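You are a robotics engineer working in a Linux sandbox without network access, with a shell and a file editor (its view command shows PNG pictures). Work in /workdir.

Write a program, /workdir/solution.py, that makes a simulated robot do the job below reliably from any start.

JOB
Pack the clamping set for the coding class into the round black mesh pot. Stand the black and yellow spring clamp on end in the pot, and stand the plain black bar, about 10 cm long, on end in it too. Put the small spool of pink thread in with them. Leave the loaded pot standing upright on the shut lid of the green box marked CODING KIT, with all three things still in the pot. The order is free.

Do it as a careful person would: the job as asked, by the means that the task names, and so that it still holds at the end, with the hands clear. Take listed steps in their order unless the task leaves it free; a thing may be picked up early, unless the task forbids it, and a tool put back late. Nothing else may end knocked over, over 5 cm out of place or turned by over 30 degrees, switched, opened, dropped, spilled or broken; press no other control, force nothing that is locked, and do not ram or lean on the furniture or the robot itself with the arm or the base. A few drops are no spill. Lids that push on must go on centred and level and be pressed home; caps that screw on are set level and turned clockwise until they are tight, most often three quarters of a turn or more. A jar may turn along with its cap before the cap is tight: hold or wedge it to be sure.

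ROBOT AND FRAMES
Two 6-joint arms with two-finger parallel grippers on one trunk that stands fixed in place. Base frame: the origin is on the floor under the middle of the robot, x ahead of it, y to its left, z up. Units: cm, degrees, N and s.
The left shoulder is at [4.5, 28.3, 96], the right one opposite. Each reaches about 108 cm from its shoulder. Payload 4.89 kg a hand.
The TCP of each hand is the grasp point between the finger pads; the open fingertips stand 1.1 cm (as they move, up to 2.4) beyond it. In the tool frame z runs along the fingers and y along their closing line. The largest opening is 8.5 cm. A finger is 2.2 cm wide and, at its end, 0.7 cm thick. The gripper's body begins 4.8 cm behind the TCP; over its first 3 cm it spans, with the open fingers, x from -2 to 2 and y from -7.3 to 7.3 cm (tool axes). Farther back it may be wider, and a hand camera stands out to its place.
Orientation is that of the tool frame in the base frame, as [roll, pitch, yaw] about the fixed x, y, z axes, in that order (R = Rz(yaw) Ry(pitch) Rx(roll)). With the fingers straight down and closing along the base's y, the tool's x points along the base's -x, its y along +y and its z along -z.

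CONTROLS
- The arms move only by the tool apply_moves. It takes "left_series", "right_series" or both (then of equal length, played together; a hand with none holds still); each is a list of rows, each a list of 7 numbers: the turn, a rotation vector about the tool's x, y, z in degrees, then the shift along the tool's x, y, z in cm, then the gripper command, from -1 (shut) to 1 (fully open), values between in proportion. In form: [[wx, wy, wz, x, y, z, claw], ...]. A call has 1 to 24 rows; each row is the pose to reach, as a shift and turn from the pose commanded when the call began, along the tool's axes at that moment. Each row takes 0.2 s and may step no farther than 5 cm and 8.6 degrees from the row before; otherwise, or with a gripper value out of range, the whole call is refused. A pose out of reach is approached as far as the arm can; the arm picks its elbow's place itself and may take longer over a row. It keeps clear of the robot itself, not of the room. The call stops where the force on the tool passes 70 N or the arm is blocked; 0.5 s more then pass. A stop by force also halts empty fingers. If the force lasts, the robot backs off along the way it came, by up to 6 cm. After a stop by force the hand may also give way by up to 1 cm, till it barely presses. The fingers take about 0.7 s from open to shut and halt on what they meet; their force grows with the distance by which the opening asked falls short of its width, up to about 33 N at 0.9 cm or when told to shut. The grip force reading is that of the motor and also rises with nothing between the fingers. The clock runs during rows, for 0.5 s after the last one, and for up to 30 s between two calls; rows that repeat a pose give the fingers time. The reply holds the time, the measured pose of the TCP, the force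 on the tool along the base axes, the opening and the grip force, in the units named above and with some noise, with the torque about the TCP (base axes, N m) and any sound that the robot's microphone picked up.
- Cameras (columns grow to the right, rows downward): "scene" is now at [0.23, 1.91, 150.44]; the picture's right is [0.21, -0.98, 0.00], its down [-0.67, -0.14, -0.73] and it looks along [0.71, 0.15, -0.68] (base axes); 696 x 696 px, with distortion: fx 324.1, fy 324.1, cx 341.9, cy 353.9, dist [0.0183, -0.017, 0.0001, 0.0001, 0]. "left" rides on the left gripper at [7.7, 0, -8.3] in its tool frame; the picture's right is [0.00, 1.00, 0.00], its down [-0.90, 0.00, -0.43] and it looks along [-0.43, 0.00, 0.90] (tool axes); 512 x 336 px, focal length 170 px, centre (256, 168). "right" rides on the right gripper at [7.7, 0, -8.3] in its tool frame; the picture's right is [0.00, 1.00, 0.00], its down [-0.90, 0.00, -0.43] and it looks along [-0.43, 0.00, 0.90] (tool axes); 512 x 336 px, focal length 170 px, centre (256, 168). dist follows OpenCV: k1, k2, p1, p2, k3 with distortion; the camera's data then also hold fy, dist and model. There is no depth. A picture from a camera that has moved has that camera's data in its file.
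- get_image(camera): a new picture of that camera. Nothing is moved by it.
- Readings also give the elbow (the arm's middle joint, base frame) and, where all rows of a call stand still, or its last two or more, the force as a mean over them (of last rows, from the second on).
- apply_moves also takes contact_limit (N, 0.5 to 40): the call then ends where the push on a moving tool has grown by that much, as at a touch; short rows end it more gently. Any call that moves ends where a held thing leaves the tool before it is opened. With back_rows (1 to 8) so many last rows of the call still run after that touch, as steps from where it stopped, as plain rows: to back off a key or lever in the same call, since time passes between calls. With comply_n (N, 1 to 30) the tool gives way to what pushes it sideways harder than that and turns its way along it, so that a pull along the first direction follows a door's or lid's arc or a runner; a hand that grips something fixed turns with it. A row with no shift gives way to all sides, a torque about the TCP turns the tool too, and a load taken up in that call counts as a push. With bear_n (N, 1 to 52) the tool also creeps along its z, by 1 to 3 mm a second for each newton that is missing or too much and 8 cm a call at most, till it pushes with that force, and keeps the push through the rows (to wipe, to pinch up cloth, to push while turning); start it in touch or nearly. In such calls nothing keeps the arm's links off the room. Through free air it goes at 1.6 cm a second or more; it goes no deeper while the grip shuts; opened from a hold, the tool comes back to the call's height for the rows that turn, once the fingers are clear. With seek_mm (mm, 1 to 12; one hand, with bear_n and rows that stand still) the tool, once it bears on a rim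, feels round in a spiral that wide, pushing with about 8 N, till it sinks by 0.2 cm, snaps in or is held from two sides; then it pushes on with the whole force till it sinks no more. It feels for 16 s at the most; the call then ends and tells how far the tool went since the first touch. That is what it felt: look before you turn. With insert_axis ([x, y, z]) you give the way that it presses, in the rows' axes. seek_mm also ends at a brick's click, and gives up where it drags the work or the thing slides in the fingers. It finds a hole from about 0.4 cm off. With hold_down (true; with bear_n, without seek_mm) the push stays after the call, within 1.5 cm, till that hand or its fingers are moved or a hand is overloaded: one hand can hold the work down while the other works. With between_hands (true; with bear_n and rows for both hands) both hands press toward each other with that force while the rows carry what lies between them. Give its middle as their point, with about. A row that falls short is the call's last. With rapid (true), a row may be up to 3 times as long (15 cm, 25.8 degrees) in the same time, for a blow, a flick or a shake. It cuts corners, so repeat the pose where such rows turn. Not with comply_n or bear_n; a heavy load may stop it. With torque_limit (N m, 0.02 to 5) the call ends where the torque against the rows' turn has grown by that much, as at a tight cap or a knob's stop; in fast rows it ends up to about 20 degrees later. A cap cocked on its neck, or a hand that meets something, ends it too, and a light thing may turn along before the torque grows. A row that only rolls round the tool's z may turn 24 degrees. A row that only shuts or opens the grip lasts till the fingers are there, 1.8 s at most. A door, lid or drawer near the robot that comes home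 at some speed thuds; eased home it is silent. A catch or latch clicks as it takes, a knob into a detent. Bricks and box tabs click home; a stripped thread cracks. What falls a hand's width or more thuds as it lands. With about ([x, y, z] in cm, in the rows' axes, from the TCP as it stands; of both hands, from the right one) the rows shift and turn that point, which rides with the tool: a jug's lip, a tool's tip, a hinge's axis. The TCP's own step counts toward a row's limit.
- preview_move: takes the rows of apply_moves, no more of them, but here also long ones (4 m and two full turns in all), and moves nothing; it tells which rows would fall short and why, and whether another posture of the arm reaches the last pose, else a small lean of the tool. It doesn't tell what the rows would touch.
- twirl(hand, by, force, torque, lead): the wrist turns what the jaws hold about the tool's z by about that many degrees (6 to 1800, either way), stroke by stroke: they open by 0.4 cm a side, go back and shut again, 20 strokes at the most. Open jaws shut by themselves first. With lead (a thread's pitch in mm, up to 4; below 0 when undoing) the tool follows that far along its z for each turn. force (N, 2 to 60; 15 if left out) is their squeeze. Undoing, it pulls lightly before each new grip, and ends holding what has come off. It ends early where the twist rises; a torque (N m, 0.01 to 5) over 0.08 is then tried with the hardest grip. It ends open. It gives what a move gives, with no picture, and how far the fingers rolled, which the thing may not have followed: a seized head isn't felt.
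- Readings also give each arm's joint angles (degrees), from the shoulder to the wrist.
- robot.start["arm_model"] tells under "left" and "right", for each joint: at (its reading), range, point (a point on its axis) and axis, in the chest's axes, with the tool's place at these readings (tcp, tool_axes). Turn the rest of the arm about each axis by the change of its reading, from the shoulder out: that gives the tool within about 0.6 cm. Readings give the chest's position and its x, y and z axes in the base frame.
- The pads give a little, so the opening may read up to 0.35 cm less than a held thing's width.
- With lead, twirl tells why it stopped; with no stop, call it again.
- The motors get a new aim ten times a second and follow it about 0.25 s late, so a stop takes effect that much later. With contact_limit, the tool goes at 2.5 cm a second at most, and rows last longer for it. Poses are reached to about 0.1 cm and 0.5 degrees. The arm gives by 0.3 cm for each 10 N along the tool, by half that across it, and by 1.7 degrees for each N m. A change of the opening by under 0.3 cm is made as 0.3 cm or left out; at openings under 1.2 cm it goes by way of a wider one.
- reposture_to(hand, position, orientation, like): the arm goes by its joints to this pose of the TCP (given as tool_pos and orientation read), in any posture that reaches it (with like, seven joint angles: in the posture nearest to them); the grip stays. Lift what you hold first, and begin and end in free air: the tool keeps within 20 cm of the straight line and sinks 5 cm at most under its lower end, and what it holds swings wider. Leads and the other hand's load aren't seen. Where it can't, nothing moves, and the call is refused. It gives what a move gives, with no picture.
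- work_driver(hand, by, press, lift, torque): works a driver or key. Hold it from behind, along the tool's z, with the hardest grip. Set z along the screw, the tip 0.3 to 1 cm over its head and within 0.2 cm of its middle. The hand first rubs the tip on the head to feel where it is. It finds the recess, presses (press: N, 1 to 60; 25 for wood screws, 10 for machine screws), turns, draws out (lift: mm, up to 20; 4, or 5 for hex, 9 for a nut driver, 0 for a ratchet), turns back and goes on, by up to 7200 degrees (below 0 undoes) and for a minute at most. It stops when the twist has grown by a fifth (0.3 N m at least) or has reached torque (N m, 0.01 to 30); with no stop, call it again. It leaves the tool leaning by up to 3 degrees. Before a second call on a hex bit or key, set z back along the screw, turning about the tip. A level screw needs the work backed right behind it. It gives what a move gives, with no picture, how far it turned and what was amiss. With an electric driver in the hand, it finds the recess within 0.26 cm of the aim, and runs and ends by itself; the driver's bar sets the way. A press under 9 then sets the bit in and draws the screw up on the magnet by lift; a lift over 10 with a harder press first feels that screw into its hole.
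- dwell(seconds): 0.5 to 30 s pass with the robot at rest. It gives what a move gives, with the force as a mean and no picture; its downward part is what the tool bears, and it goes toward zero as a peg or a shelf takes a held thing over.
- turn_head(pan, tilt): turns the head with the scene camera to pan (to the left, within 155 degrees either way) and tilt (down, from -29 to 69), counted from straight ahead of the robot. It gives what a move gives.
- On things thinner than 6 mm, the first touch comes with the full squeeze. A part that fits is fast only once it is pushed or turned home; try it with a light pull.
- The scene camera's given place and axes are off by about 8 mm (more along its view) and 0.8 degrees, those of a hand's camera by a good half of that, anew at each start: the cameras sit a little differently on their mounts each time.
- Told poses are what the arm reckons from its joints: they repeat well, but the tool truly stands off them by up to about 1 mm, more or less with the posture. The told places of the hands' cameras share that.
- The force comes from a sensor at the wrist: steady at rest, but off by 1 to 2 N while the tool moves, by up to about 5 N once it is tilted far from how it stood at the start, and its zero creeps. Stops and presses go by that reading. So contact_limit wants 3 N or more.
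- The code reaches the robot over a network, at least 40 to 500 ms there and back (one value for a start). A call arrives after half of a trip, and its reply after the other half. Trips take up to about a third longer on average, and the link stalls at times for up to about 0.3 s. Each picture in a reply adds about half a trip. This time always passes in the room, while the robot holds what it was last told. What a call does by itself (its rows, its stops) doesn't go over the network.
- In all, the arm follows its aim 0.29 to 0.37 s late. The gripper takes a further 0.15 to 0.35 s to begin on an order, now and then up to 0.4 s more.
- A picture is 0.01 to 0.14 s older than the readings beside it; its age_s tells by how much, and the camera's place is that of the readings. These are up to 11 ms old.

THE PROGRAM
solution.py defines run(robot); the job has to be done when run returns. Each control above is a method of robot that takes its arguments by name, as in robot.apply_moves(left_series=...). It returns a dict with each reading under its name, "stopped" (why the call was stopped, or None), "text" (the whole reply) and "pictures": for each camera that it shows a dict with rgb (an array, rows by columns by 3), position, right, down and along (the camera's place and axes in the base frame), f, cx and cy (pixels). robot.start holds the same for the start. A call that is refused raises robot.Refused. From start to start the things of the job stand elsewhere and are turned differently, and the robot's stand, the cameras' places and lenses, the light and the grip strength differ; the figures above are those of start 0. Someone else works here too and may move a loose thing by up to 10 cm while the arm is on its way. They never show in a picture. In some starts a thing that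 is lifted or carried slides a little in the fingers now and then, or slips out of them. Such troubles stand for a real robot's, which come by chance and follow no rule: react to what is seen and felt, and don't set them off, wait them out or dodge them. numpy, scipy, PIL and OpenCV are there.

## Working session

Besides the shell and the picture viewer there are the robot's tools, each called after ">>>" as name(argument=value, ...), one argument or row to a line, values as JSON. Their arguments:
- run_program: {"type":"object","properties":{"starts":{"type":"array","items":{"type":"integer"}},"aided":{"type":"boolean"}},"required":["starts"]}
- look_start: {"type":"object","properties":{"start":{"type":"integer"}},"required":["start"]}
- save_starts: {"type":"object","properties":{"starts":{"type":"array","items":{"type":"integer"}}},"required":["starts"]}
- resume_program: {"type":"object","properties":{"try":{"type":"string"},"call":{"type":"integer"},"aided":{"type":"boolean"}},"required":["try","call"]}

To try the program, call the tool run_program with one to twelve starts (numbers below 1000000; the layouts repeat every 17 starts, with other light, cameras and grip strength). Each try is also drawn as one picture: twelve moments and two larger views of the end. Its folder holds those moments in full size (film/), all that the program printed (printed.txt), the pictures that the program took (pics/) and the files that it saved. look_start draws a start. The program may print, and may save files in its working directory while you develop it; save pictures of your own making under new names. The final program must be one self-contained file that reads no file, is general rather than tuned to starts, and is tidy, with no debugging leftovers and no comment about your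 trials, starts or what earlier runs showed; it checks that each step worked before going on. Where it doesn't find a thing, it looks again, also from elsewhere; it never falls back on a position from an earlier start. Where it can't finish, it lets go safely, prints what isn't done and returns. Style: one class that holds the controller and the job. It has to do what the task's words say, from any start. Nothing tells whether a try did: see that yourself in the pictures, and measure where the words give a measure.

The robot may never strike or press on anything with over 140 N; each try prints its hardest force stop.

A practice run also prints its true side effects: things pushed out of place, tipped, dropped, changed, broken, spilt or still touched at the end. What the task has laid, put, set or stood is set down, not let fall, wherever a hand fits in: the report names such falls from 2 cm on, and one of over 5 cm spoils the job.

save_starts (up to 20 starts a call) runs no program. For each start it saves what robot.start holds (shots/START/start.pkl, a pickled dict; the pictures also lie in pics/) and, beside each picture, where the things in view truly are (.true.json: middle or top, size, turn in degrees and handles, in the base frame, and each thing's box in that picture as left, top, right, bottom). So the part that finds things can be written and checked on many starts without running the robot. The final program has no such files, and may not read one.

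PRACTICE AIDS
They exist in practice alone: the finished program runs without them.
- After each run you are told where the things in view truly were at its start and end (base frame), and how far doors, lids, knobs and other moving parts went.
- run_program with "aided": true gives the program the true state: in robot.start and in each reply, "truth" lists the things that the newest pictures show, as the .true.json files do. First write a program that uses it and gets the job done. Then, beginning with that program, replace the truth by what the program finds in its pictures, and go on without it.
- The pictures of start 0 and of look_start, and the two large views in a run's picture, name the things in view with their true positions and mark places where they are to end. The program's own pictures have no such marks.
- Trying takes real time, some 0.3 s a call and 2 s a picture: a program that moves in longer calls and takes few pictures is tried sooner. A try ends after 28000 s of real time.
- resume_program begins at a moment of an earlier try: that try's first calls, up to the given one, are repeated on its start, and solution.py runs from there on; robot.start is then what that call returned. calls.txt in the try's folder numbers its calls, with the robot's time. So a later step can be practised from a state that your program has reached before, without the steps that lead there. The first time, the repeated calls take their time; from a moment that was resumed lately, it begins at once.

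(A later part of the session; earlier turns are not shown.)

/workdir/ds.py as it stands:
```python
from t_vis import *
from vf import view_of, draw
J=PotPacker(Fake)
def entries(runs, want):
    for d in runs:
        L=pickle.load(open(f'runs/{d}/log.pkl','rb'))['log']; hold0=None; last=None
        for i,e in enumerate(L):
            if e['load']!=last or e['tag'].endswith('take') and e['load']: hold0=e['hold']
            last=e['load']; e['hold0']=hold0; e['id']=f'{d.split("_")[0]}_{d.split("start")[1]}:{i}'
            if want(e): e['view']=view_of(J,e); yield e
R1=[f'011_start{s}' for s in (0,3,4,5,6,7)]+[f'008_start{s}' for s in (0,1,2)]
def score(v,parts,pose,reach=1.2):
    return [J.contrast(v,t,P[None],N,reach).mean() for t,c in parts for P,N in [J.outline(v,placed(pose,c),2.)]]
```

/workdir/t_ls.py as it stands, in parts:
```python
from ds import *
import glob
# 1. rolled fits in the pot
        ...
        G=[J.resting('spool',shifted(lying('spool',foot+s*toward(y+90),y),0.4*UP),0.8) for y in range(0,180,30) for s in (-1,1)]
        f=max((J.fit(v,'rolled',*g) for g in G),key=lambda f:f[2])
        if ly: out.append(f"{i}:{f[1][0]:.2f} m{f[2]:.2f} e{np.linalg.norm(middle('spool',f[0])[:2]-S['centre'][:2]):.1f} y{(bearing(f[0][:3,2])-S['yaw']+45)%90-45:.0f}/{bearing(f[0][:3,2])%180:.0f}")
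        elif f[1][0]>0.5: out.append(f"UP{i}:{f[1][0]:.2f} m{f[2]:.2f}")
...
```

```bash
cd /workdir && grep -h -B1 "PIC [0-9]* insert .*bar:" runs/02[2-7]*/trace.txt | paste - - - | grep -v "clamp:" | sed 's/.*short \[[^,]*, [^,]*, \([^]]*\)\].*bar:[^z]*z\([0-9.]*\).*/\1@\2/' | cut -c1-12 | sort -n | tr '\n' ' '; echo; grep -h -B1 "PIC [0-9]* insert .*clamp:" runs/02[2-7]*/trace.txt | paste - - - | sed 's/.*short \[[^,]*, [^,]*, \([^]]*\)\].*clamp:[^z]*z\([0-9.]*\).*/\1@\2/' | cut -c1-12 | sort -n | tr '\n' ' '; echo; sed -i '/^# 2. geometry/,$d' t_ls.py; sed -i "s/^import glob/import glob\nOUTLINES['x']=[('pink',ring(1.27,0.4,3.9)),('light',ring(1.38,0,0.35)),('light',ring(1.38,3.95,4.3))]/; s/'rolled',\*g/'x',*g/; s/{f\[1\]\[0\]:.2f}/{np.round(f[1],1).tolist()}/g" t_ls.py; python3 t_ls.py | sed 's/, /,/g'
```

```text
0.42@81.9 0.92@81.9 0.94@81.9 0.99@81.9 1.04@81.9 1.07@81.9 1.1@81.9 1.13@81.9 1.14@81.9 1.16@81.9 1.16@81.9 1.16@81.9 1.17@81.9 1.18@81.9 1.19@81.9 1.23@81.9 1.23@81.9 1.25@81.9 1.25@81.9 1.25@81.9 1.25@81.9 1.25@81.9 1.26@81.9 1.26@81.9 1.27@81.9 1.28@81.9 1.3@81.9 1.32@81.9 1.32@81.9 1.35@81.9 1.35@81.9 1.36@81.9 1.36@81.9 1.37@81.9 1.38@81.9 1.39@82.1 1.41@81.9 1.44@81.9 1.53@81.9 3.08@84.4 3.5@84.0 
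0.75@81.9 0.83@81.9 0.86@81.8 0.89@81.9 0.91@81.9 0.92@81.9 0.93@81.9 0.93@81.9 0.94@81.9 0.95@81.9 0.99@81.9 1.02@81.8 1.04@81.9 1.05@81.9 1.07@81.8 1.08@81.9 1.1@81.9 1.17@81.8 1.17@81.9 1.17@81.9 1.17@81.9 1.18@81.9 1.2@81.8 1.2@81.9 1.22@81.8 1.23@81.9 1.24@81.8 1.26@81.8 1.27@81.9 1.28@81.9 1.31@81.8 1.32@81.9 1.34@81.8 1.34@81.9 1.35@81.8 1.36@81.8 1.37@81.9 1.39@81.9 1.4@81.8 1.44@81.9 1.49@82.3 3.37@84.1 3.71@84.4 3.75@84.3 4.01@84.6 4.04@84.9 4.14@84.4 
024_start47 23:[0.7,1.0,0.6] m0.36 e0.1 y-0/11 | 32:[0.7,1.0,0.6] m0.37 e0.1 y2/17
025_start52 56:[0.7,1.0,0.5] m0.35 e0.3 y-3/180
026_start51 23:[0.8,1.0,0.7] m0.50 e0.2 y3/54 | 30:[0.9,1.0,0.6] m0.49 e0.0 y3/54 | 63:[0.5,1.0,1.0] m0.43 e0.2 y3/67 | 74:[0.4,0.8,1.0] m0.42 e0.1 y3/67 | 86:[0.6,0.8,1.0] m0.47 e0.1 y3/67 | 97:[0.5,0.8,1.0] m0.42 e0.1 y0/64
027_start59 23:[0.5,0.6,0.4] m0.29 e0.8 y-2/1 | 26:[0.7,0.9,0.7] m0.46 e0.5 y-2/1 | 43:[0.5,0.4,0.8] m0.27 e0.7 y-1/2
027_start60 23:[0.5,0.6,0.7] m0.33 e0.2 y4/2 | 30:[0.5,0.3,0.4] m0.21 e0.4 y-2/176
027_start61 23:[1.0,0.9,1.0] m0.56 e0.1 y-0/105 | 30:[1.0,1.0,1.0] m0.56 e0.1 y1/98 | 33:[0.9,0.8,0.6] m0.47 e0.4 y-2/95
```

```bash
cd /workdir && cat build.sh && cat ed.py && wc -l src/*.py && cat src/a_head.py src/b_arm.py
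```

```text
#!/bin/bash
# build.sh [dbg [drop-list]]
cd /workdir
if [ -z "$1" ]; then cat src/[a-z]_*.py > solution.py
else cat src/[a-y]_*.py dbg.py > solution.py; [ -n "$2" ] && sed -i "s/^DROP = \[\]/DROP = [$2]/" solution.py; fi
python3 -c "import ast;ast.parse(open('solution.py').read())"; wc -l solution.py
def sub(f,a,b,n=1):
    f='/workdir/'+f; s=open(f).read(); assert s.count(a)>=1,(f,a); open(f,'w').write(s.replace(a,b,n))
def between(f,a,z,b):
    f='/workdir/'+f; s=open(f).read(); i=s.index(a); j=s.index(z,i+1) if z else len(s); open(f,'w').write(s[:i]+b+s[j:])
H,B,V,F,P,G=['src/'+n+'.py' for n in ('a_head','b_arm','d_vision','e_find','f_plan','g_job')]
  238 src/a_head.py
  173 src/b_arm.py
  233 src/d_vision.py
  183 src/e_find.py
  126 src/f_plan.py
  358 src/g_job.py
    4 src/z_tail.py
 1315 total
"""Pack a spool, a bar and a spring clamp into a mesh pot, and stand the pot on the kit box.

Lengths are in cm and angles in degrees. Poses are 4 x 4 matrices in the base frame.
Each thing's own frame has its origin at its foot and its z up along it as it stands; a hand
that stands it somewhere comes from its -x side. A thing that lies has that side up.
"""
import itertools

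import cv2
import numpy as np
from scipy import ndimage
from scipy.spatial.distance import cdist
from scipy.spatial.transform import Rotation

SIDE = {'left': 1, 'right': -1}
UP = np.array([0., 0., 1.])
PATIENCE = 25    # setbacks before the job is given up

# The arms, and their grippers.
SHOULDER, UPPER_ARM, FOREARM, WRIST_OUT, WRIST_ASIDE, HAND = (6, 42, 96), 42.5, 39.2, 10., 13.4, 24.2
JOINT_RANGES = np.array([(-165, 165), (-90, 108), (12, 158), (-60, 265), (12, 165), (-170, 170)])
OPEN = 8.5
FINGERTIP = 2.4           # beyond the TCP, with the jaws on a slim thing
REACH_IN = 4.             # so far the fingertips get into the pot with the spool between them
LIFT = 14.
AMPLE, TIGHT = 3., 0.8    # room round an arm

# The bench, and its map in cells of 1 cm.
BENCH = 81.5
MAP_CORNER, MAP_SHAPE = np.array([10., -70.]), (110, 170)
WORK_MIDDLE, WORK_SPAN = (62, 15), (20, 50)    # the part of it where the things are looked for first
FLAT = 5.                                      # what is lower than this is passed over, not round

# The things.
ORDER = ('spool', 'bar', 'clamp')
POT_RADIUS, POT_HEIGHT, POT_BORE, POT_FLOOR = 4.0, 9.8, 3.7, 0.4
LENGTH = {'spool': 4.3, 'bar': 10.0, 'clamp': 15.2, 'pot': POT_HEIGHT}
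HALF_DEPTH = {'spool': 1.4, 'bar': 0.9, 'clamp': 1.2, 'pot': POT_RADIUS}
WIDTH = {'spool': 2.75, 'bar': 1.6, 'clamp': 1.5, 'pot': 7.8}       # between the jaws
SPREAD = {'spool': 5.0, 'bar': 4.0, 'clamp': 4.2, 'pot': OPEN}      # the opening on the way to a grip
APPROACH = {'spool': 4., 'bar': 4.5, 'clamp': 4.5, 'pot': 8.}       # the last, straight part of that way
SLACK = {'spool': 0.45, 'bar': 0.8, 'clamp': 1.7, 'pot': 0.7}       # how much the jaws open to let go
RETREAT = {'spool': (6, 0), 'bar': (3, 2), 'clamp': (4, 2), 'pot': (10, 0)}    # then back, and up

# Where to try in turn if a foot lands on something: out toward the wall, and aside from the spool.
NUDGES = {'bar': ((0, 0), (0, 0.6), (0.3, 0), (-0.3, 1.2), (-1, 1.8), (0, -0.6)),
          'clamp': ((0, 0), (0.5, 0), (0.3, 0.7), (0, 1.3), (-0.5, 0.5), (0.3, -0.7))}


def frame(position=(0, 0, 0), **turns):
    """A pose at position, turned about its own axes in the order given."""
    pose = np.eye(4)
    for axis, angle in turns.items():
        i, j = {'x': (1, 2), 'y': (2, 0), 'z': (0, 1)}[axis]
        turn = np.eye(4)
        turn[i, i] = turn[j, j] = np.cos(np.radians(angle))
        turn[j, i] = np.sin(np.radians(angle))
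        turn[i, j] = -turn[j, i]
        pose = pose @ turn
    pose[:3, 3] = position
    return pose


def tool(position, heading=0., tilt=0.):
    """The fingers point down, swung toward heading by tilt, with the camera behind them."""
    return frame(position, z=heading, y=180 - tilt)


def shifted(pose, offset):
    return frame(offset) @ pose


def placed(pose, points):
    """Points, or spheres with their radius in a fourth column, taken out of the frame pose."""
    points = np.array(points, float)
    points[..., :3] = points[..., :3] @ pose[:3, :3].T + pose[:3, 3]
    return points


def apart(first, second):
    """The distance and the angle between two poses."""
    cosine = (np.sum(first[:3, :3] * second[:3, :3]) - 1) / 2
    return np.linalg.norm(first[:3, 3] - second[:3, 3]), np.degrees(np.arccos(np.clip(cosine, -1, 1)))


def gap(first, second):
    """The least distance between two sets of spheres."""
    return np.min(cdist(first[:, :3], second[:, :3]) - first[:, 3:] - second[:, 3])


def toward(heading):
    return np.array([np.cos(np.radians(heading)), np.sin(np.radians(heading)), 0.])


def bearing(vector):
    return np.degrees(np.arctan2(vector[1], vector[0]))


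def ring(radius, *heights, count=32):
    return np.array([radius * toward(a) + z * UP for z in heights for a in np.arange(count) * 360 / count])


def lattice(*axes):
    return np.array(list(itertools.product(*axes)), float)


def map_points(cell):
    xs, ys = np.meshgrid(*(c + np.arange(0, n, cell) for c, n in zip(MAP_CORNER, MAP_SHAPE)), indexing='ij')
    return np.dstack([xs, ys, np.full_like(xs, BENCH)])


def map_distance(places, cell=1.):
    """How far each cell of the map lies from the nearest of these places."""
    points = map_points(cell)[..., :2]
    return cdist(points.reshape(-1, 2), np.array(places)[:, :2]).min(1).reshape(points.shape[:2])


def mirrored(*spheres):
    return np.vstack([spheres, np.multiply(spheres, [1, -1, 1, 1])])


def sleeve(side, faces):
    """The yellow sleeve on one of the clamp's handles, by its narrow faces toward -x, or toward both sides."""
    sections = ((10.77, 0.95, 3.1, 4.05), (14.85, 1., 3.35, 4.42), (14.9, 0.5, 3.77, 4.5), (15.4, 0.35, 3.72, 4.27))
    return np.vstack([lattice(np.multiply(faces, half), (side * inner, side * outer), [z])
                      for z, half, inner, outer in sections])


def pad(side, thickness, root):
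    """As much of a pad of the open gripper as lies before root, with its rounded tip."""
    sections = ((root, 1.1), (0.65, 1.1), (0.87, 1.04), (1.04, 0.87), (1.1, 0.65))
    faces = side * OPEN / 2, side * (OPEN / 2 + thickness)
    return np.vstack([lattice((-half, half), faces, [z]) for z, half in sections])


def low_grip(name, height, tilt, handle=0, roll=0):
    """The tool in a thing's frame, with the fingertips just clear of the bench while the thing lies."""
    depth = HALF_DEPTH[name] - 0.25 - 1.1 * abs(np.cos(np.radians(tilt)))
    return frame([depth, 3.55 * handle, height], x=-15 * handle, y=180 - tilt) @ frame([0, 0, -FINGERTIP], z=roll)


def standing(place, yaw=0.):
    return frame([*place[:2], BENCH], z=yaw)


def lying(name, place, yaw):
    """The pose of a thing that lies on the bench with its top end toward yaw."""
    return frame([*place[:2], BENCH + HALF_DEPTH[name]], z=yaw, y=90) @ frame([0, 0, -LENGTH[name] / 2])


def upright(pose):
    return pose[2, 2] > 0.7


def middle(name, pose):
    return placed(pose, [0, 0, LENGTH[name] / 2])


# The convex parts by whose outlines a thing is measured, each with the tone that marks it.
# On their sides the spool counts as rolled, and the pot as toppled.
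OUTLINES = {
    'spool': [('pink', ring(1.27, 0.4, 3.9)), ('light', ring(1.34, 4.3)), ('dark', ring(0.23, 4.3, count=12))],
    'rolled': [('pink', lattice([-1.1], (-1.1, 1.1), (0.6, 3.7))), ('pink', ring(1.27, 1.8, 2.5))],
    'bar': [('black', lattice((-0.86, 0.86), (-0.76, 0.76), (0.04, top))) for top in (9.96, 0.5)],
    'clamp': [('yellow', lattice((-0.85, 0.85), (-0.7, 0.7), (0, 2))),
              *[('yellow', sleeve(side, [-1])) for side in (1, -1)]],
    'handles': [('yellow', sleeve(side, (-1, 1))) for side in (1, -1)],
    'pot': [('black', part) for part in (ring(POT_RADIUS, 9.3, 9.75), ring(3.93, 0.05, 1.1), ring(3.93, 0.05, 9.6))],
    'pads': [('dark', pad(side, *part)) for side in (1, -1) for part in ((0.75, 0.2), (0.1, -2.65))],
}
OUTLINES['toppled'] = OUTLINES['pot']

# The share of each of these outlines that has to be found for a thing to count as seen.
LEAST_FOUND = {'spool': 0, 'rolled': (0.8, 0), 'bar': (0.55, 0.15), 'clamp': 0.3, 'handles': 0.3,
               'pot': (0, 0.3, 0.42), 'toppled': (0.15, 0.35, 0.55)}

# Spheres (x, y, z, radius) that fill each thing, and the robot's trunk and the rigid part of a hand.
BODIES = {
    'spool': lattice([0], [0], (1.4, 2.9), [1.7]),
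    'bar': lattice([0], [0], (1, 3, 5, 7, 9), [1.2]),
    'clamp': mirrored(*[(0, y, z, 1.3) for y, z in ((0, 1), (0.9, 3.5), (1.3, 6), (1.9, 9), (3.2, 12), (3.7, 14.3))]),
    'pot': np.c_[ring(2.9, 1.2, 4, 6.5, 8.8, count=10), np.full(40, 1.2)],
    'trunk': np.vstack([lattice([0], [0], range(70, 151, 10), [13]), lattice([5], (-42, -28, 28, 42), [96], [8])]),
    'hand': np.array([(0, 5, -7, 2.1), (0, -5, -7, 2.1), (8.3, 0, -9.8, 2.1), (5, 0, -11, 2), (-4.3, 0, -10.5, 2.2),
                      (0, 0, -9, 3.9), (0, 0, -12.5, 3.9), (0, 0, -16, 4), (0, 0, -20, 4.4), (0, 0, -25, 5)]),
}

# The tool in each thing's frame, the best ways first: to stand the thing in its place,
GRIPS = {
    'spool': [tool([-0.4, 0, 3.5], 0, 16) @ frame([0, 0, -FINGERTIP])],
    'bar': [low_grip('bar', height, tilt) for height, tilt in ((8.2, 46), (8.4, 54), (8.7, 62))],
    'clamp': [low_grip('clamp', 12.2, tilt, handle) for tilt in (55, 48, 63, 71) for handle in (1, -1)],
    'pot': [tool([0.2, 0, 7.7], 0, 58)],
}

# and just to move it to a better place on the bench, a spool that lies included.
OTHER_GRIPS = {
    'spool': [low_grip('spool', 2.8, tilt) for tilt in (48, 40)],
    'bar': [low_grip('bar', height, tilt, 0, roll) for height in (5, 8) for tilt in (90, 65) for roll in (0, 180)],
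    'clamp': [low_grip('clamp', 12.2, tilt, handle, roll)
              for tilt in (85, 65, 110, 130) for roll in (0, 180) for handle in (1, -1)],
    'pot': [tool([0.2, 0, height], 0, tilt) @ frame(z=roll)
            for height, tilt in ((7.7, 58), (6.5, 52), (4.9, 90), (2.1, 122)) for roll in (0, 180)],
}


class Setback(Exception):
    """A step did not work out and has to be tried anew."""


class PotPacker:

    def __init__(self, robot):
        self.robot = robot
        self.state = robot.start
        self.aim = {hand: self.measured(hand) for hand in SIDE}
        self.opening = dict.fromkeys(SIDE, OPEN)
        self.mount_error = {hand: np.zeros(3) for hand in SIDE}
        self.white_gain = {hand: np.ones(3, np.float32) for hand in SIDE}
        self.room = None          # for each cell over the bench, its distance from all that stays there
        self.bare = None          # for each cell of the bench, how far round it the bench is bare
        self.first_views = []     # the bench as it was when these were mapped
        self.lid = None           # the middle of the kit box's lid
        self.things = {}          # the pose in which each thing last rested
        self.doubted = {name: [] for name in LENGTH}    # places where a close look found nothing
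        self.barred = {name: [] for name in ORDER}      # slots, in the pot's frame, that a thing did not get into
        self.lost = []            # what has to be looked for
        self.packed = []          # what is in the pot
        self.inspected = False    # whether the pot has been looked into since it last changed
        self.fumbles = 0          # attempts to take something since the last good one
        self.fell_at_pot = False  # whether the last thing that fell did so over the pot, or with it
        self.pot_fell = False     # whether the pot has not been seen since it slipped
        self.setbacks = 0
        self.hand = 'left'        # the hand at work
        self.load = None          # the name of what it holds
        self.hold = None          # the pose of that in the tool's frame
        self.width = None         # the opening of the jaws on it
        self.stopgap = False      # whether that is to go back on the bench

    # ------------------------------------------------------------------ the arms

    @staticmethod
    def joints(hand, pose):
        """The arm's six angles for a pose of the tool, or None if that is out of easy reach."""
        side, along = SIDE[hand], pose[:3, 2]
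        wrist = pose[:3, 3] - HAND * along - np.multiply(SHOULDER, [1, side, 1])
        if np.hypot(*wrist[:2]) < 1.5 * WRIST_ASIDE:
            return None
        pan = np.arctan2(wrist[1], wrist[0]) + np.arcsin(side * WRIST_ASIDE / np.hypot(*wrist[:2]))
        out, aside = np.array([np.cos(pan), np.sin(pan), 0]), np.array([-np.sin(pan), np.cos(pan), 0])
        dip = np.arctan2(-along @ out, -along[2])
        link = np.cos(dip) * out - np.sin(dip) * UP
        x, z = (wrist - WRIST_OUT * link) @ out, (wrist - WRIST_OUT * link)[2]
        cosine = (x * x + z * z - UPPER_ARM ** 2 - FOREARM ** 2) / (2 * UPPER_ARM * FOREARM)
        if abs(cosine) > 1:
            return None
        elbow = np.arccos(cosine)
        lift = np.arctan2(x, z) - np.arctan2(FOREARM * np.sin(elbow), UPPER_ARM + FOREARM * cosine)
        roll = -side * np.arctan2(link @ pose[:3, 1], -link @ pose[:3, 0])
        swing = np.pi / 2 + side * np.arcsin(np.clip(along @ aside, -1, 1))
        angles = np.degrees([-side * pan, lift, elbow, lift + elbow - dip, swing, roll])
        return angles if ((angles > JOINT_RANGES[:, 0]) & (angles < JOINT_RANGES[:, 1])).all() else None

    @staticmethod
    def links(hand, angles):
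        """The pose of the tool at these angles, and spheres that fill the forearm and the wrist."""
        side = SIDE[hand]
        elbow = frame(np.multiply(SHOULDER, [1, side, 1]), z=-side * angles[0], y=angles[1]) \
            @ frame([0, 0, UPPER_ARM], y=angles[2])
        wrist = elbow @ frame([0, 0, FOREARM], y=-angles[3])
        flange = wrist @ frame([WRIST_OUT, -WRIST_ASIDE * side, 0], x=side * (angles[4] - 90), y=180) \
            @ frame(z=-side * angles[5])
        forearm = placed(elbow, lattice([0], [0], FOREARM - np.arange(0, 31, 6), [5.5]))
        housings = placed(wrist, [(0, -7 * side, 0, 4.6), *[(x, -WRIST_ASIDE * side, 0, 4.6) for x in (-2, 4)]])
        return flange @ frame([0, 0, HAND]), np.vstack([forearm, housings])

    def body(self, hand, angles, opening):
        """Spheres that fill an arm, the fingertips' eight first."""
        pose, arm = self.links(hand, angles)
        half = opening / 2
        tips = mirrored(*lattice((-0.55, 0.55), [half + 0.4], (1.7 - half / 4, 0.3 - half / 4), [0.6]))
        fingers = mirrored((0, half + 0.9, -2.2, 1.4), (0, half / 2 + 2.8, -4.5, 1.9))
        return np.vstack([placed(pose, np.vstack([tips, fingers, BODIES['hand']])), arm])

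    def obstacles(self, hand, *but):
        """Spheres that fill the trunk, the other arm and the things of the job that are at rest."""
        other = self.other(hand)
        away = [part for name in (self.load, *self.lost, *but) for part in self.with_contents(name)]
        return np.vstack([BODIES['trunk'], self.body(other, self.joints(other, self.rest(other)), OPEN),
                          *[placed(pose, BODIES[name]) for name, pose in self.things.items() if name not in away]])

    def clearance(self, hand, pose, obstacles, opening=OPEN, load=None, cruising=False):
        """The least distance of the arm and its load from anything, with the tool at pose."""
        angles = self.joints(hand, pose)
        if angles is None:
            return -np.inf
        body = self.body(hand, angles, opening)
        floor = body[12:, 2] - body[12:, 3] - BENCH
        if load is not None:
            body = np.vstack([body, placed(pose, load)])
        if cruising:
            floor = body[:, 2] - body[:, 3] - BENCH - FLAT
        room = min(gap(body, obstacles), floor.min())
        return room if self.room is None else min(room, np.min(self.room_at(body[:, :3]) - body[:, 3]))

    def room_at(self, points):
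        cells = np.atleast_2d(points) - [*MAP_CORNER, BENCH]
        return ndimage.map_coordinates(self.room, cells.T, order=1, mode='nearest')

    @staticmethod
    def other(hand):
        return 'right' if hand == 'left' else 'left'

    @staticmethod
    def rest(hand):
        return tool([30, 52 * SIDE[hand], 122])

    def measured(self, hand):
        pose = frame(self.state[hand + '_tool_pos'])
        pose[:3, :3] = Rotation.from_euler('xyz', self.state[hand + '_orientation'], degrees=True).as_matrix()
        return pose

    # ------------------------------------------------------------------ motion

    def play(self, poses, **options):
        """Take the hand at work through poses. Returns whether it got there without a stop."""
        hand = self.hand
        claw = float(np.clip(2 * self.opening[hand] / OPEN - 1, -1, 1))
        for first in range(0, len(poses), 24):
            part = poses[first:first + 24]
            steps = np.linalg.inv(self.aim[hand]) @ np.array(part)
            turns = Rotation.from_matrix(steps[:, :3, :3]).as_rotvec(degrees=True)
            rows = np.c_[turns, steps[:, :3, 3], np.full(len(part), claw)]
            self.state = self.robot.apply_moves(**{hand + '_series': rows.tolist()}, **options)
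            self.aim[hand] = part[-1]
            give = np.multiply((0.6, 3), 1 + np.linalg.norm(self.state[hand + '_contact_force']) / 10)
            if self.state['stopped'] or np.any(apart(self.measured(hand), part[-1]) > give):
                self.aim[hand] = self.measured(hand)
                return False
        return True

    @staticmethod
    def straight(start, goal, step):
        """Poses on the straight way to goal, at most step apart."""
        distance, angle = apart(start, goal)
        turn = Rotation.from_matrix(start[:3, :3].T @ goal[:3, :3]).as_rotvec()
        count = int(max(distance / step, angle / min(7, 3 * step))) + 1
        poses = []
        for share in np.arange(1, count + 1) / count:
            poses.append(frame(start[:3, 3] + share * (goal - start)[:3, 3]))
            poses[-1][:3, :3] = start[:3, :3] @ Rotation.from_rotvec(share * turn).as_matrix()
        return poses

    def move(self, *goals, step=2.):
        """Go straight from goal to goal."""
        starts = (self.aim[self.hand], *goals)
        if not self.play([pose for start, goal in zip(starts, goals) for pose in self.straight(start, goal, step)]):
            raise Setback('a move was cut short')

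    def feel(self, goal, step=0.5, force=4.):
        """Go toward goal till something is touched. Returns how far short of it that was."""
        self.play(self.straight(self.aim[self.hand], goal, step), contact_limit=force)
        return apart(self.aim[self.hand], goal)[0]

    def jaws(self, opening):
        self.opening[self.hand] = opening
        self.play([self.aim[self.hand]])

    def carried(self):
        return placed(self.hold, BODIES[self.load]) if self.load else None

    def route(self, goal):
        """Poses that take the hand at work to goal, bowed up and back as far as is needed to keep clear."""
        hand = self.hand
        first, last = self.joints(hand, self.aim[hand]), self.joints(hand, goal)
        if first is None or last is None:
            raise Setback('a place is out of reach')
        obstacles, load = self.obstacles(hand), self.carried()
        halfway = self.links(hand, (first + last) / 2)[0]
        share = np.linspace(0, 1, 31)[:, None]
        ways = []
        for back, up in ((0, 0), (0, 5), (5, 5), (0, 12), (10, 10), (0, 20), (10, 20), (20, 10), (-8, 14), (15, 30)):
            via = self.joints(hand, shifted(halfway, [-back, 0, up]))
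            if via is None:
                continue
            angles = first + share * (last - first) + 4 * share * (1 - share) * (via - (first + last) / 2)
            poses = [self.links(hand, row)[0] for row in angles]
            room = [self.clearance(hand, pose, obstacles, self.opening[hand], load, True) for pose in poses]
            wanted = np.minimum(3, np.minimum(room[0] + 8 * share[:, 0], room[-1] + 8 * share[::-1, 0]))
            ways.append((np.min(room - wanted), min(room[1:]) - min(room[0], room[-1], 0.7), angles, poses))
            if ways[-1][0] > -0.2:
                break
        _, spare, angles, poses = max(ways, key=lambda way: way[0], default=(0, -1, None, None))
        if spare < -0.2:
            raise Setback('there is no free way')
        limits = (3, 6) if self.load else (4.2, 7.2)
        effort = np.cumsum([0] + [np.max(np.divide(apart(a, b), limits)) + 1e-6 for a, b in zip(poses, poses[1:])])
        marks = np.linspace(0, effort[-1], int(effort[-1]) + 2)[1:]
        return [self.links(hand, [np.interp(mark, effort, joint) for joint in angles.T])[0] for mark in marks]

    def travel(self, goal):
        if not self.play(self.route(goal)):
            raise Setback('a move was cut short')

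    def use(self, hand):
        """Make this the hand at work, with the other one out of its way."""
        other = self.other(hand)
        if apart(self.aim[other], self.rest(other))[0] > 1:
            self.hand = other
            self.travel(self.rest(other))
        self.hand = hand
```

```bash
cd /workdir && cat src/g_job.py src/z_tail.py
```

```text
    # ------------------------------------------------------------------ handling

    def rise(self, height):
        """Take the hand at work straight up till it is that high over the bench."""
        short = BENCH + height - self.aim[self.hand][2, 3]
        if short > 0.5:
            self.move(shifted(self.aim[self.hand], short * UP), step=1.5)

    def clasps(self):
        self.state = self.robot.dwell(seconds=0.5)
        return abs(self.state[self.hand + '_opening'] - self.width) < 0.5

    def check_grip(self):
        if not self.clasps():
            raise Setback(f'the {self.load} has slipped out')

    def take(self, name, hand, grip, pose, stopgap=False):
        """Close the hand on a thing, measuring it on the way in, and lift it."""
        self.things[name] = pose
        self.fumbles += 1
        self.use(hand)
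        self.jaws(OPEN)
        near = grip @ frame([0, 0, -APPROACH[name]])
        self.travel(self.freest([shifted(pose @ near @ frame([0, 0, -back]), (up + self.setbacks % 3) * UP)
                                 for back, up in ((5, 5), (2, 8), (0, 12), (0, 5), (-APPROACH[name], 9))]))
        self.confirm(self.look(), name, 0.8)
        self.opening[hand] = SPREAD[name]
        self.move(self.things[name] @ near)
        self.confirm(self.look(), name, 0.3)
        self.move(self.things[name] @ near)
        self.width = WIDTH[name]
        if self.feel(self.things[name] @ grip, force=5) < 0.5:
            self.jaws(0)
        if self.opening[hand] > 0 or not self.clasps():
            self.jaws(SPREAD[name])
            self.move(self.things[name] @ near, step=1)
            if self.fumbles % 3 == 0:
                self.miss(name)
            raise Setback(f'the jaws did not close on the {name}')
        self.load, self.hold, self.stopgap = name, np.linalg.inv(self.aim[hand]) @ self.things[name], stopgap
        self.doubted[name], self.fumbles = [], 0
        self.inspected &= name == 'spool'    # that is small enough to leave the pot in view later on
        self.move(shifted(self.aim[hand], LIFT * UP), step=1.5)
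        self.check_hold(self.look())

    def check_hold(self, view):
        """See how the load sits in the fingers. The clamp always settles a little; it or the bar may have swung."""
        self.check_grip()
        name, hand = self.load, self.aim[self.hand]
        if name not in ('bar', 'clamp') or self.width != WIDTH[name]:
            return
        pose, pads = hand @ self.hold, frame([0, 0, FINGERTIP - 0.7])
        pivot = shifted(pose, (hand @ pads - pose)[:3, 3])
        spread = (0.1, 0.15, 0.3, 2, 5, 2) if name == 'clamp' else (0.03, 0.05, 0.3, 0.3, 5, 0.3)
        guesses = [(pose, pivot, spread if name == 'clamp' else np.zeros(6))]
        for swing in range(-84, 85, 12):
            guesses.append((hand @ pads @ frame(y=swing) @ np.linalg.inv(pads) @ self.hold, pivot, spread))
        seen = self.best_fit(view, name, guesses, 0.15, 0.45 if name == 'clamp' else (0.82, 0.45))
        if seen is not None:
            self.hold = np.linalg.inv(hand) @ seen
            if self.hold[2, 0] < 0:
                self.hold = self.hold @ frame(z=180)

    def release(self):
        """Open the jaws just enough, and draw the fingers back."""
        name, self.load = self.load, None
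        self.note(name, self.aim[self.hand] @ self.hold)
        self.inspected = False
        self.jaws(WIDTH[name] + SLACK[name] if self.width == WIDTH[name] else OPEN)
        back, up = RETREAT[name] if self.width == WIDTH[name] else (0, 6)
        self.move(shifted(self.aim[self.hand] @ frame([0, 0, -back]), up * UP), step=1)

    def set_down(self, pose, doubt):
        """Lower the load from above till it rests, within doubt of pose, and let go of it."""
        goal = pose @ np.linalg.inv(self.hold)
        self.move(shifted(goal, doubt * UP), step=1)
        if self.feel(shifted(goal, -doubt * UP), step=0.2) < 0.1:
            raise Setback(f'there is nothing under the {self.load}')
        self.check_grip()
        self.release()

    def carry_level(self, goals, height):
        """Take the load, kept level, at that height over the bench to above the freest of these poses."""
        grip = np.linalg.inv(self.hold)
        self.rise(height + grip[2, 3])
        start, obstacles, load = self.aim[self.hand], self.obstacles(self.hand), self.carried()

        def way(goal):
            return self.straight(start, shifted(goal @ grip, (BENCH + height - goal[2, 3]) * UP), 2)

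        def room(goal):
            return min(AMPLE, self.clearance(self.hand, goal @ grip, obstacles),
                       *[self.clearance(self.hand, pose, obstacles, OPEN, load) for pose in way(goal)])

        goal = max(goals, key=room)
        if room(goal) < 0 or not self.play(way(goal)):
            raise Setback(f'there is no way for the {self.load}')
        return goal

    def shorten_hold(self, place):
        """The clamp was caught across its handles, which open wider than the jaws do.

        Stand it on its nose, and slide the jaws down to where it is narrower.
        """
        grip = np.linalg.inv(self.hold)
        above = self.freest([shifted(standing(place, yaw), 9 * UP) @ grip for yaw in (0, 30, -30, 60, -60, 90, -90)])
        goal = shifted(above, -9 * UP)
        self.travel(above)
        self.move(shifted(goal, 3.5 * UP), step=1)
        if self.feel(goal, step=0.2) > 0.3:
            self.jaws(OPEN - 0.4)
            self.feel(goal, step=0.2, force=30)
            self.jaws(0)
        self.move(above, step=1.5)

    def put_aside(self):
        """Leave the load in an open place on the bench."""
        name = self.load
        at_rest, let_go = self.open_place()
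        if self.width != WIDTH[name]:
            self.shorten_hold(middle(name, at_rest))
        if name == 'pot' and upright(self.aim[self.hand] @ self.hold):
            self.carry_level([let_go], LIFT)
        else:
            self.travel(shifted(let_go, (FLAT + 3) * UP) @ np.linalg.inv(self.hold))
        self.check_hold(self.look())
        self.set_down(let_go, 2.5)
        self.note(name, at_rest)

    def make_room(self, name):
        """Move a thing that is awkward to get at, or else its nearest neighbour, to an open place."""
        def distance(other):
            return np.linalg.norm(middle(other, self.things[other]) - middle(name, self.things[name]))

        self.overlook(name)
        for other in sorted(set(LENGTH) - {*self.packed, *self.lost}, key=distance):
            grips = GRIPS if upright(self.things[other]) else OTHER_GRIPS
            room, *way = self.ways_to_take(other, grips[other])[0]
            if room > -0.3 and distance(other) < 25:
                self.take(other, *way, stopgap=True)
                return
        self.miss(name)

    # ------------------------------------------------------------------ the job

    def inspect_pot(self):
        """See that the pot stands in its place, and whether what was last put in or was lost is in it."""
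        view = self.overlook('pot')
        self.pot_fell = False
        if not upright(self.things['pot']):
            self.lost, self.packed = self.lost + self.packed, []
        if self.load:
            self.check_hold(view)
        for name in ('spool', 'clamp') if self.load is None and upright(self.things['pot']) else ():
            inside = name in self.packed + self.lost and self.find_in_pot(view, name)
            if inside and name in self.lost:
                self.lost.remove(name)
                self.packed.append(name)
            elif not inside and self.packed[-1:] == [name]:
                self.packed.remove(name)
                self.miss(name)
        self.inspected = True

    def lower_spool(self, slot):
        """Lower the spool toward its slot as far as the fingers reach into the pot."""
        goal = slot @ np.linalg.inv(self.hold)
        goal = shifted(goal, (BENCH + POT_HEIGHT - REACH_IN - placed(goal, [0, 0, FINGERTIP])[2]) * UP)
        if self.feel(shifted(goal, 1.2 * UP)) + self.feel(goal, step=0.2, force=3) > 1.8:
            raise Setback('the spool does not go into the pot')

    def lower_to_floor(self, slot):
        """Lower the load till it stands on the floor of the pot, in its slot or as near to that as it will go.

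        If that has failed before, it may come to stand on a spool that lies there.
        """
        away = -np.sign(slot[:3, 1] @ (middle('spool', self.things['spool']) - slot[:3, 3]))
        outward = np.sign(slot[:3, 0] @ (slot - self.things['pot'])[:3, 3])
        height = LENGTH['spool'] + 1.2
        doubt = 3.3 if len(self.barred[self.load]) > 1 else 2.2 if self.load == 'bar' else 1.2
        for out, aside in NUDGES[self.load]:
            goal = slot @ frame([out * outward, aside * away, 0]) @ np.linalg.inv(self.hold)
            if (self.feel(shifted(goal, height * UP)) < 0.6 and self.feel(shifted(goal, doubt * UP)) < 0.3
                    and self.feel(shifted(goal, -1.2 * UP), step=0.2) < doubt + 1):
                return
            self.check_grip()
            self.move(shifted(self.aim[self.hand], 1.5 * UP), step=1)
            height = self.aim[self.hand][2, 3] - goal[2, 3]
        raise Setback(f'the {self.load} does not get to the floor of the pot')

    def present(self, pose):
        """Bring the load to beside pose and look at it, and at the pot. Returns whether it is held as before."""
        goal, before = pose @ np.linalg.inv(self.hold), self.hold
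        self.travel(self.freest([goal @ frame([0, aside, 0]) for aside in (6, -6, 0)]))
        view = self.look()
        self.check_hold(view)
        if self.in_sight(self.project(view, self.things['pot'][:3, 3] + ring(POT_RADIUS, 0, POT_HEIGHT))).all():
            self.confirm(view, 'pot', 0.4)
        return apart(before, self.hold)[1] < 12

    def insert(self, name, slot):
        """Stand the load in the pot, and see that it is inside before letting go."""
        inside = np.linalg.inv(self.things['pot']) @ slot
        above = shifted(inside, -0.25 * inside[:3, 3] * [1, 1, 0] + (POT_HEIGHT + 1.5) * UP)
        if not self.present(self.things['pot'] @ above):
            self.setbacks += 1
            return
        self.barred[name].append(inside)
        self.move(self.things['pot'] @ above @ np.linalg.inv(self.hold), step=1)
        if self.feel(shifted(self.aim[self.hand], -3 * UP)) > 0.5:
            raise Setback(f'the {name} has caught on the rim')
        (self.lower_spool if name == 'spool' else self.lower_to_floor)(self.things['pot'] @ inside)
        view = self.look()
        self.check_grip()
        if name == 'clamp':
            self.check_hold(view)
        if not (self.glimpse_pot(view)
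                and np.linalg.norm((self.aim[self.hand] @ self.hold - self.things['pot'])[:2, 3]) < POT_BORE):
            raise Setback(f'the {name} has missed the pot')
        self.barred[name] = []
        self.packed.append(name)
        self.release()

    def pack(self, name):
        """Take the next step toward having a thing in the pot."""
        toppled = name == 'spool' and not self.load and not upright(self.things[name])
        way = None if toppled else self.plan(name)
        if self.load and way:
            self.insert(name, way[3])
        elif self.load:
            self.stopgap = True
            raise Setback(f'there is no room over the pot with the {name} held like that')
        elif way:
            self.take(name, *way[:3])
        else:
            self.make_room(name if toppled or self.ways_to_take(name, GRIPS[name])[0][0] <= TIGHT else 'pot')

    def shelve(self):
        """Take the next step toward having the loaded pot on the lid."""
        if self.load is None:
            room, *way = self.ways_to_take('pot', GRIPS['pot'])[0]
            if room < 0:
                raise Setback('there is no room to take the pot')
            self.take('pot', *way)
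        goals = [frame(self.lid, z=-SIDE[self.hand] * turn) for turn in (0, 15, 30, 45, -15)]
        self.set_down(self.carry_level(goals, self.lid[2] - BENCH + 3.5), 2.5)

    def shelved(self):
        return 'pot' in self.things and self.load is None and self.things['pot'][2, 3] > BENCH + FLAT

    def check_shelved(self):
        """Draw back from the lid, and see that the pot stands there with the clamp's handles up."""
        seen = False
        for offset in ((0, 0, 0), (-2, 0, 5), (-2, 0, 5)):
            self.move(shifted(self.aim[self.hand], offset))
            if not seen:
                view = self.look()
                seen = self.glimpse_pot(view) and self.find_in_pot(view, 'clamp')
        if not seen:
            raise Setback('the loaded pot is not to be seen standing on the lid')

    def advance(self):
        """Take the next step of the job."""
        left = [name for name in ORDER if name not in self.packed]
        if self.room is None:
            self.survey()
        elif 'pot' in self.lost:
            self.seek('pot')
        elif self.load and self.stopgap:
            self.put_aside()
        elif not self.inspected and self.load != 'pot':
            self.inspect_pot()
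        elif self.load is None and not upright(self.things['pot']):
            self.make_room('pot')
        elif self.lost:
            self.seek(self.lost[0])
        elif left:
            self.pack(left[0])
        else:
            self.shelve()

    def follow_slip(self):
        """Take note that the load has fallen."""
        name, self.load = self.load, None
        place = middle(name, self.aim[self.hand] @ self.hold)
        self.fell_at_pot = np.linalg.norm((place - self.things['pot'][:3, 3])[:2]) < 2 * POT_RADIUS
        self.note(name, shifted(self.things[name], (place - middle(name, self.things[name])) * [1, 1, 0]))
        self.lost.append(name)

    def follow_pot(self):
        """The pot has slipped. After a short fall it stands there; else the fingers may have caught the clamp."""
        pose = self.aim[self.hand] @ self.hold
        height, pose = pose[2, 3], standing(pose[:3, 3], bearing(self.things['pot'][:3, 0]))
        ground = self.lid[2] if height > self.lid[2] - 1 else BENCH
        self.note('pot', shifted(pose, (ground - BENCH) * UP))
        if height < ground + 6:
            seen = self.refine(self.look(), 'pot', 0.8)
            if seen is not None and apart(seen, self.things['pot'])[0] < 3:
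                self.hold = np.linalg.inv(self.aim[self.hand]) @ seen
                return self.release()
        self.note('pot', pose)
        self.load, self.pot_fell, self.fell_at_pot = None, True, True
        if 'clamp' in self.packed and self.state[self.hand + '_opening'] > 1:
            self.packed.remove('clamp')
            self.load, self.hold, self.stopgap = 'clamp', self.hold @ frame([0, 0, -4.3]), True
            self.width = self.state[self.hand + '_opening']
            self.move(shifted(self.aim[self.hand], 6 * UP))

    def recover(self):
        """After a setback, see whether the load is still held, and get clear of the bench."""
        if self.load and not self.clasps():
            if self.load == 'pot':
                self.follow_pot()
            else:
                self.follow_slip()
        self.inspected = False
        self.rise(20 if self.load in (None, 'spool') else 27)
        if self.load is None:
            self.jaws(OPEN)
        way_back = self.straight(self.aim[self.hand], self.rest(self.hand), 2)
        if self.joints(self.hand, self.aim[self.hand]) is None:
            self.move(next(pose for pose in way_back if self.joints(self.hand, pose) is not None))

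    def unload(self):
        if self.load:
            self.put_aside()

    def unload_here(self):
        """Leave a load that there was no better place for on whatever is under it."""
        here = self.aim[self.hand]
        if self.load and self.feel(shifted(here, (BENCH - here[2, 3]) * UP)) > 0.5:
            self.release()

    def park(self):
        self.rise(20)
        for hand in SIDE:
            self.use(hand)

    def attempt(self, step):
        """Returns whether a step went off without a setback."""
        try:
            step()
        except (Setback, self.robot.Refused) as setback:
            print(f'Setback: {setback}.')
            self.setbacks += 1
            return False
        return True

    def run(self):
        while not self.shelved() and self.setbacks <= PATIENCE:
            if not self.attempt(self.advance) and not self.attempt(self.recover):
                self.attempt(self.recover)
        undone = [f'the {name} is not in the pot' for name in ORDER if name not in self.packed]
        if not (self.shelved() and self.attempt(self.check_shelved)):
            undone.append('the pot does not stand on the lid')
        for step in (self.unload, self.unload_here, self.park):
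            self.attempt(step)
        print(f'Not done: {"; ".join(undone)}.' if undone else 'Done.')


def run(robot):
    PotPacker(robot).run()
```

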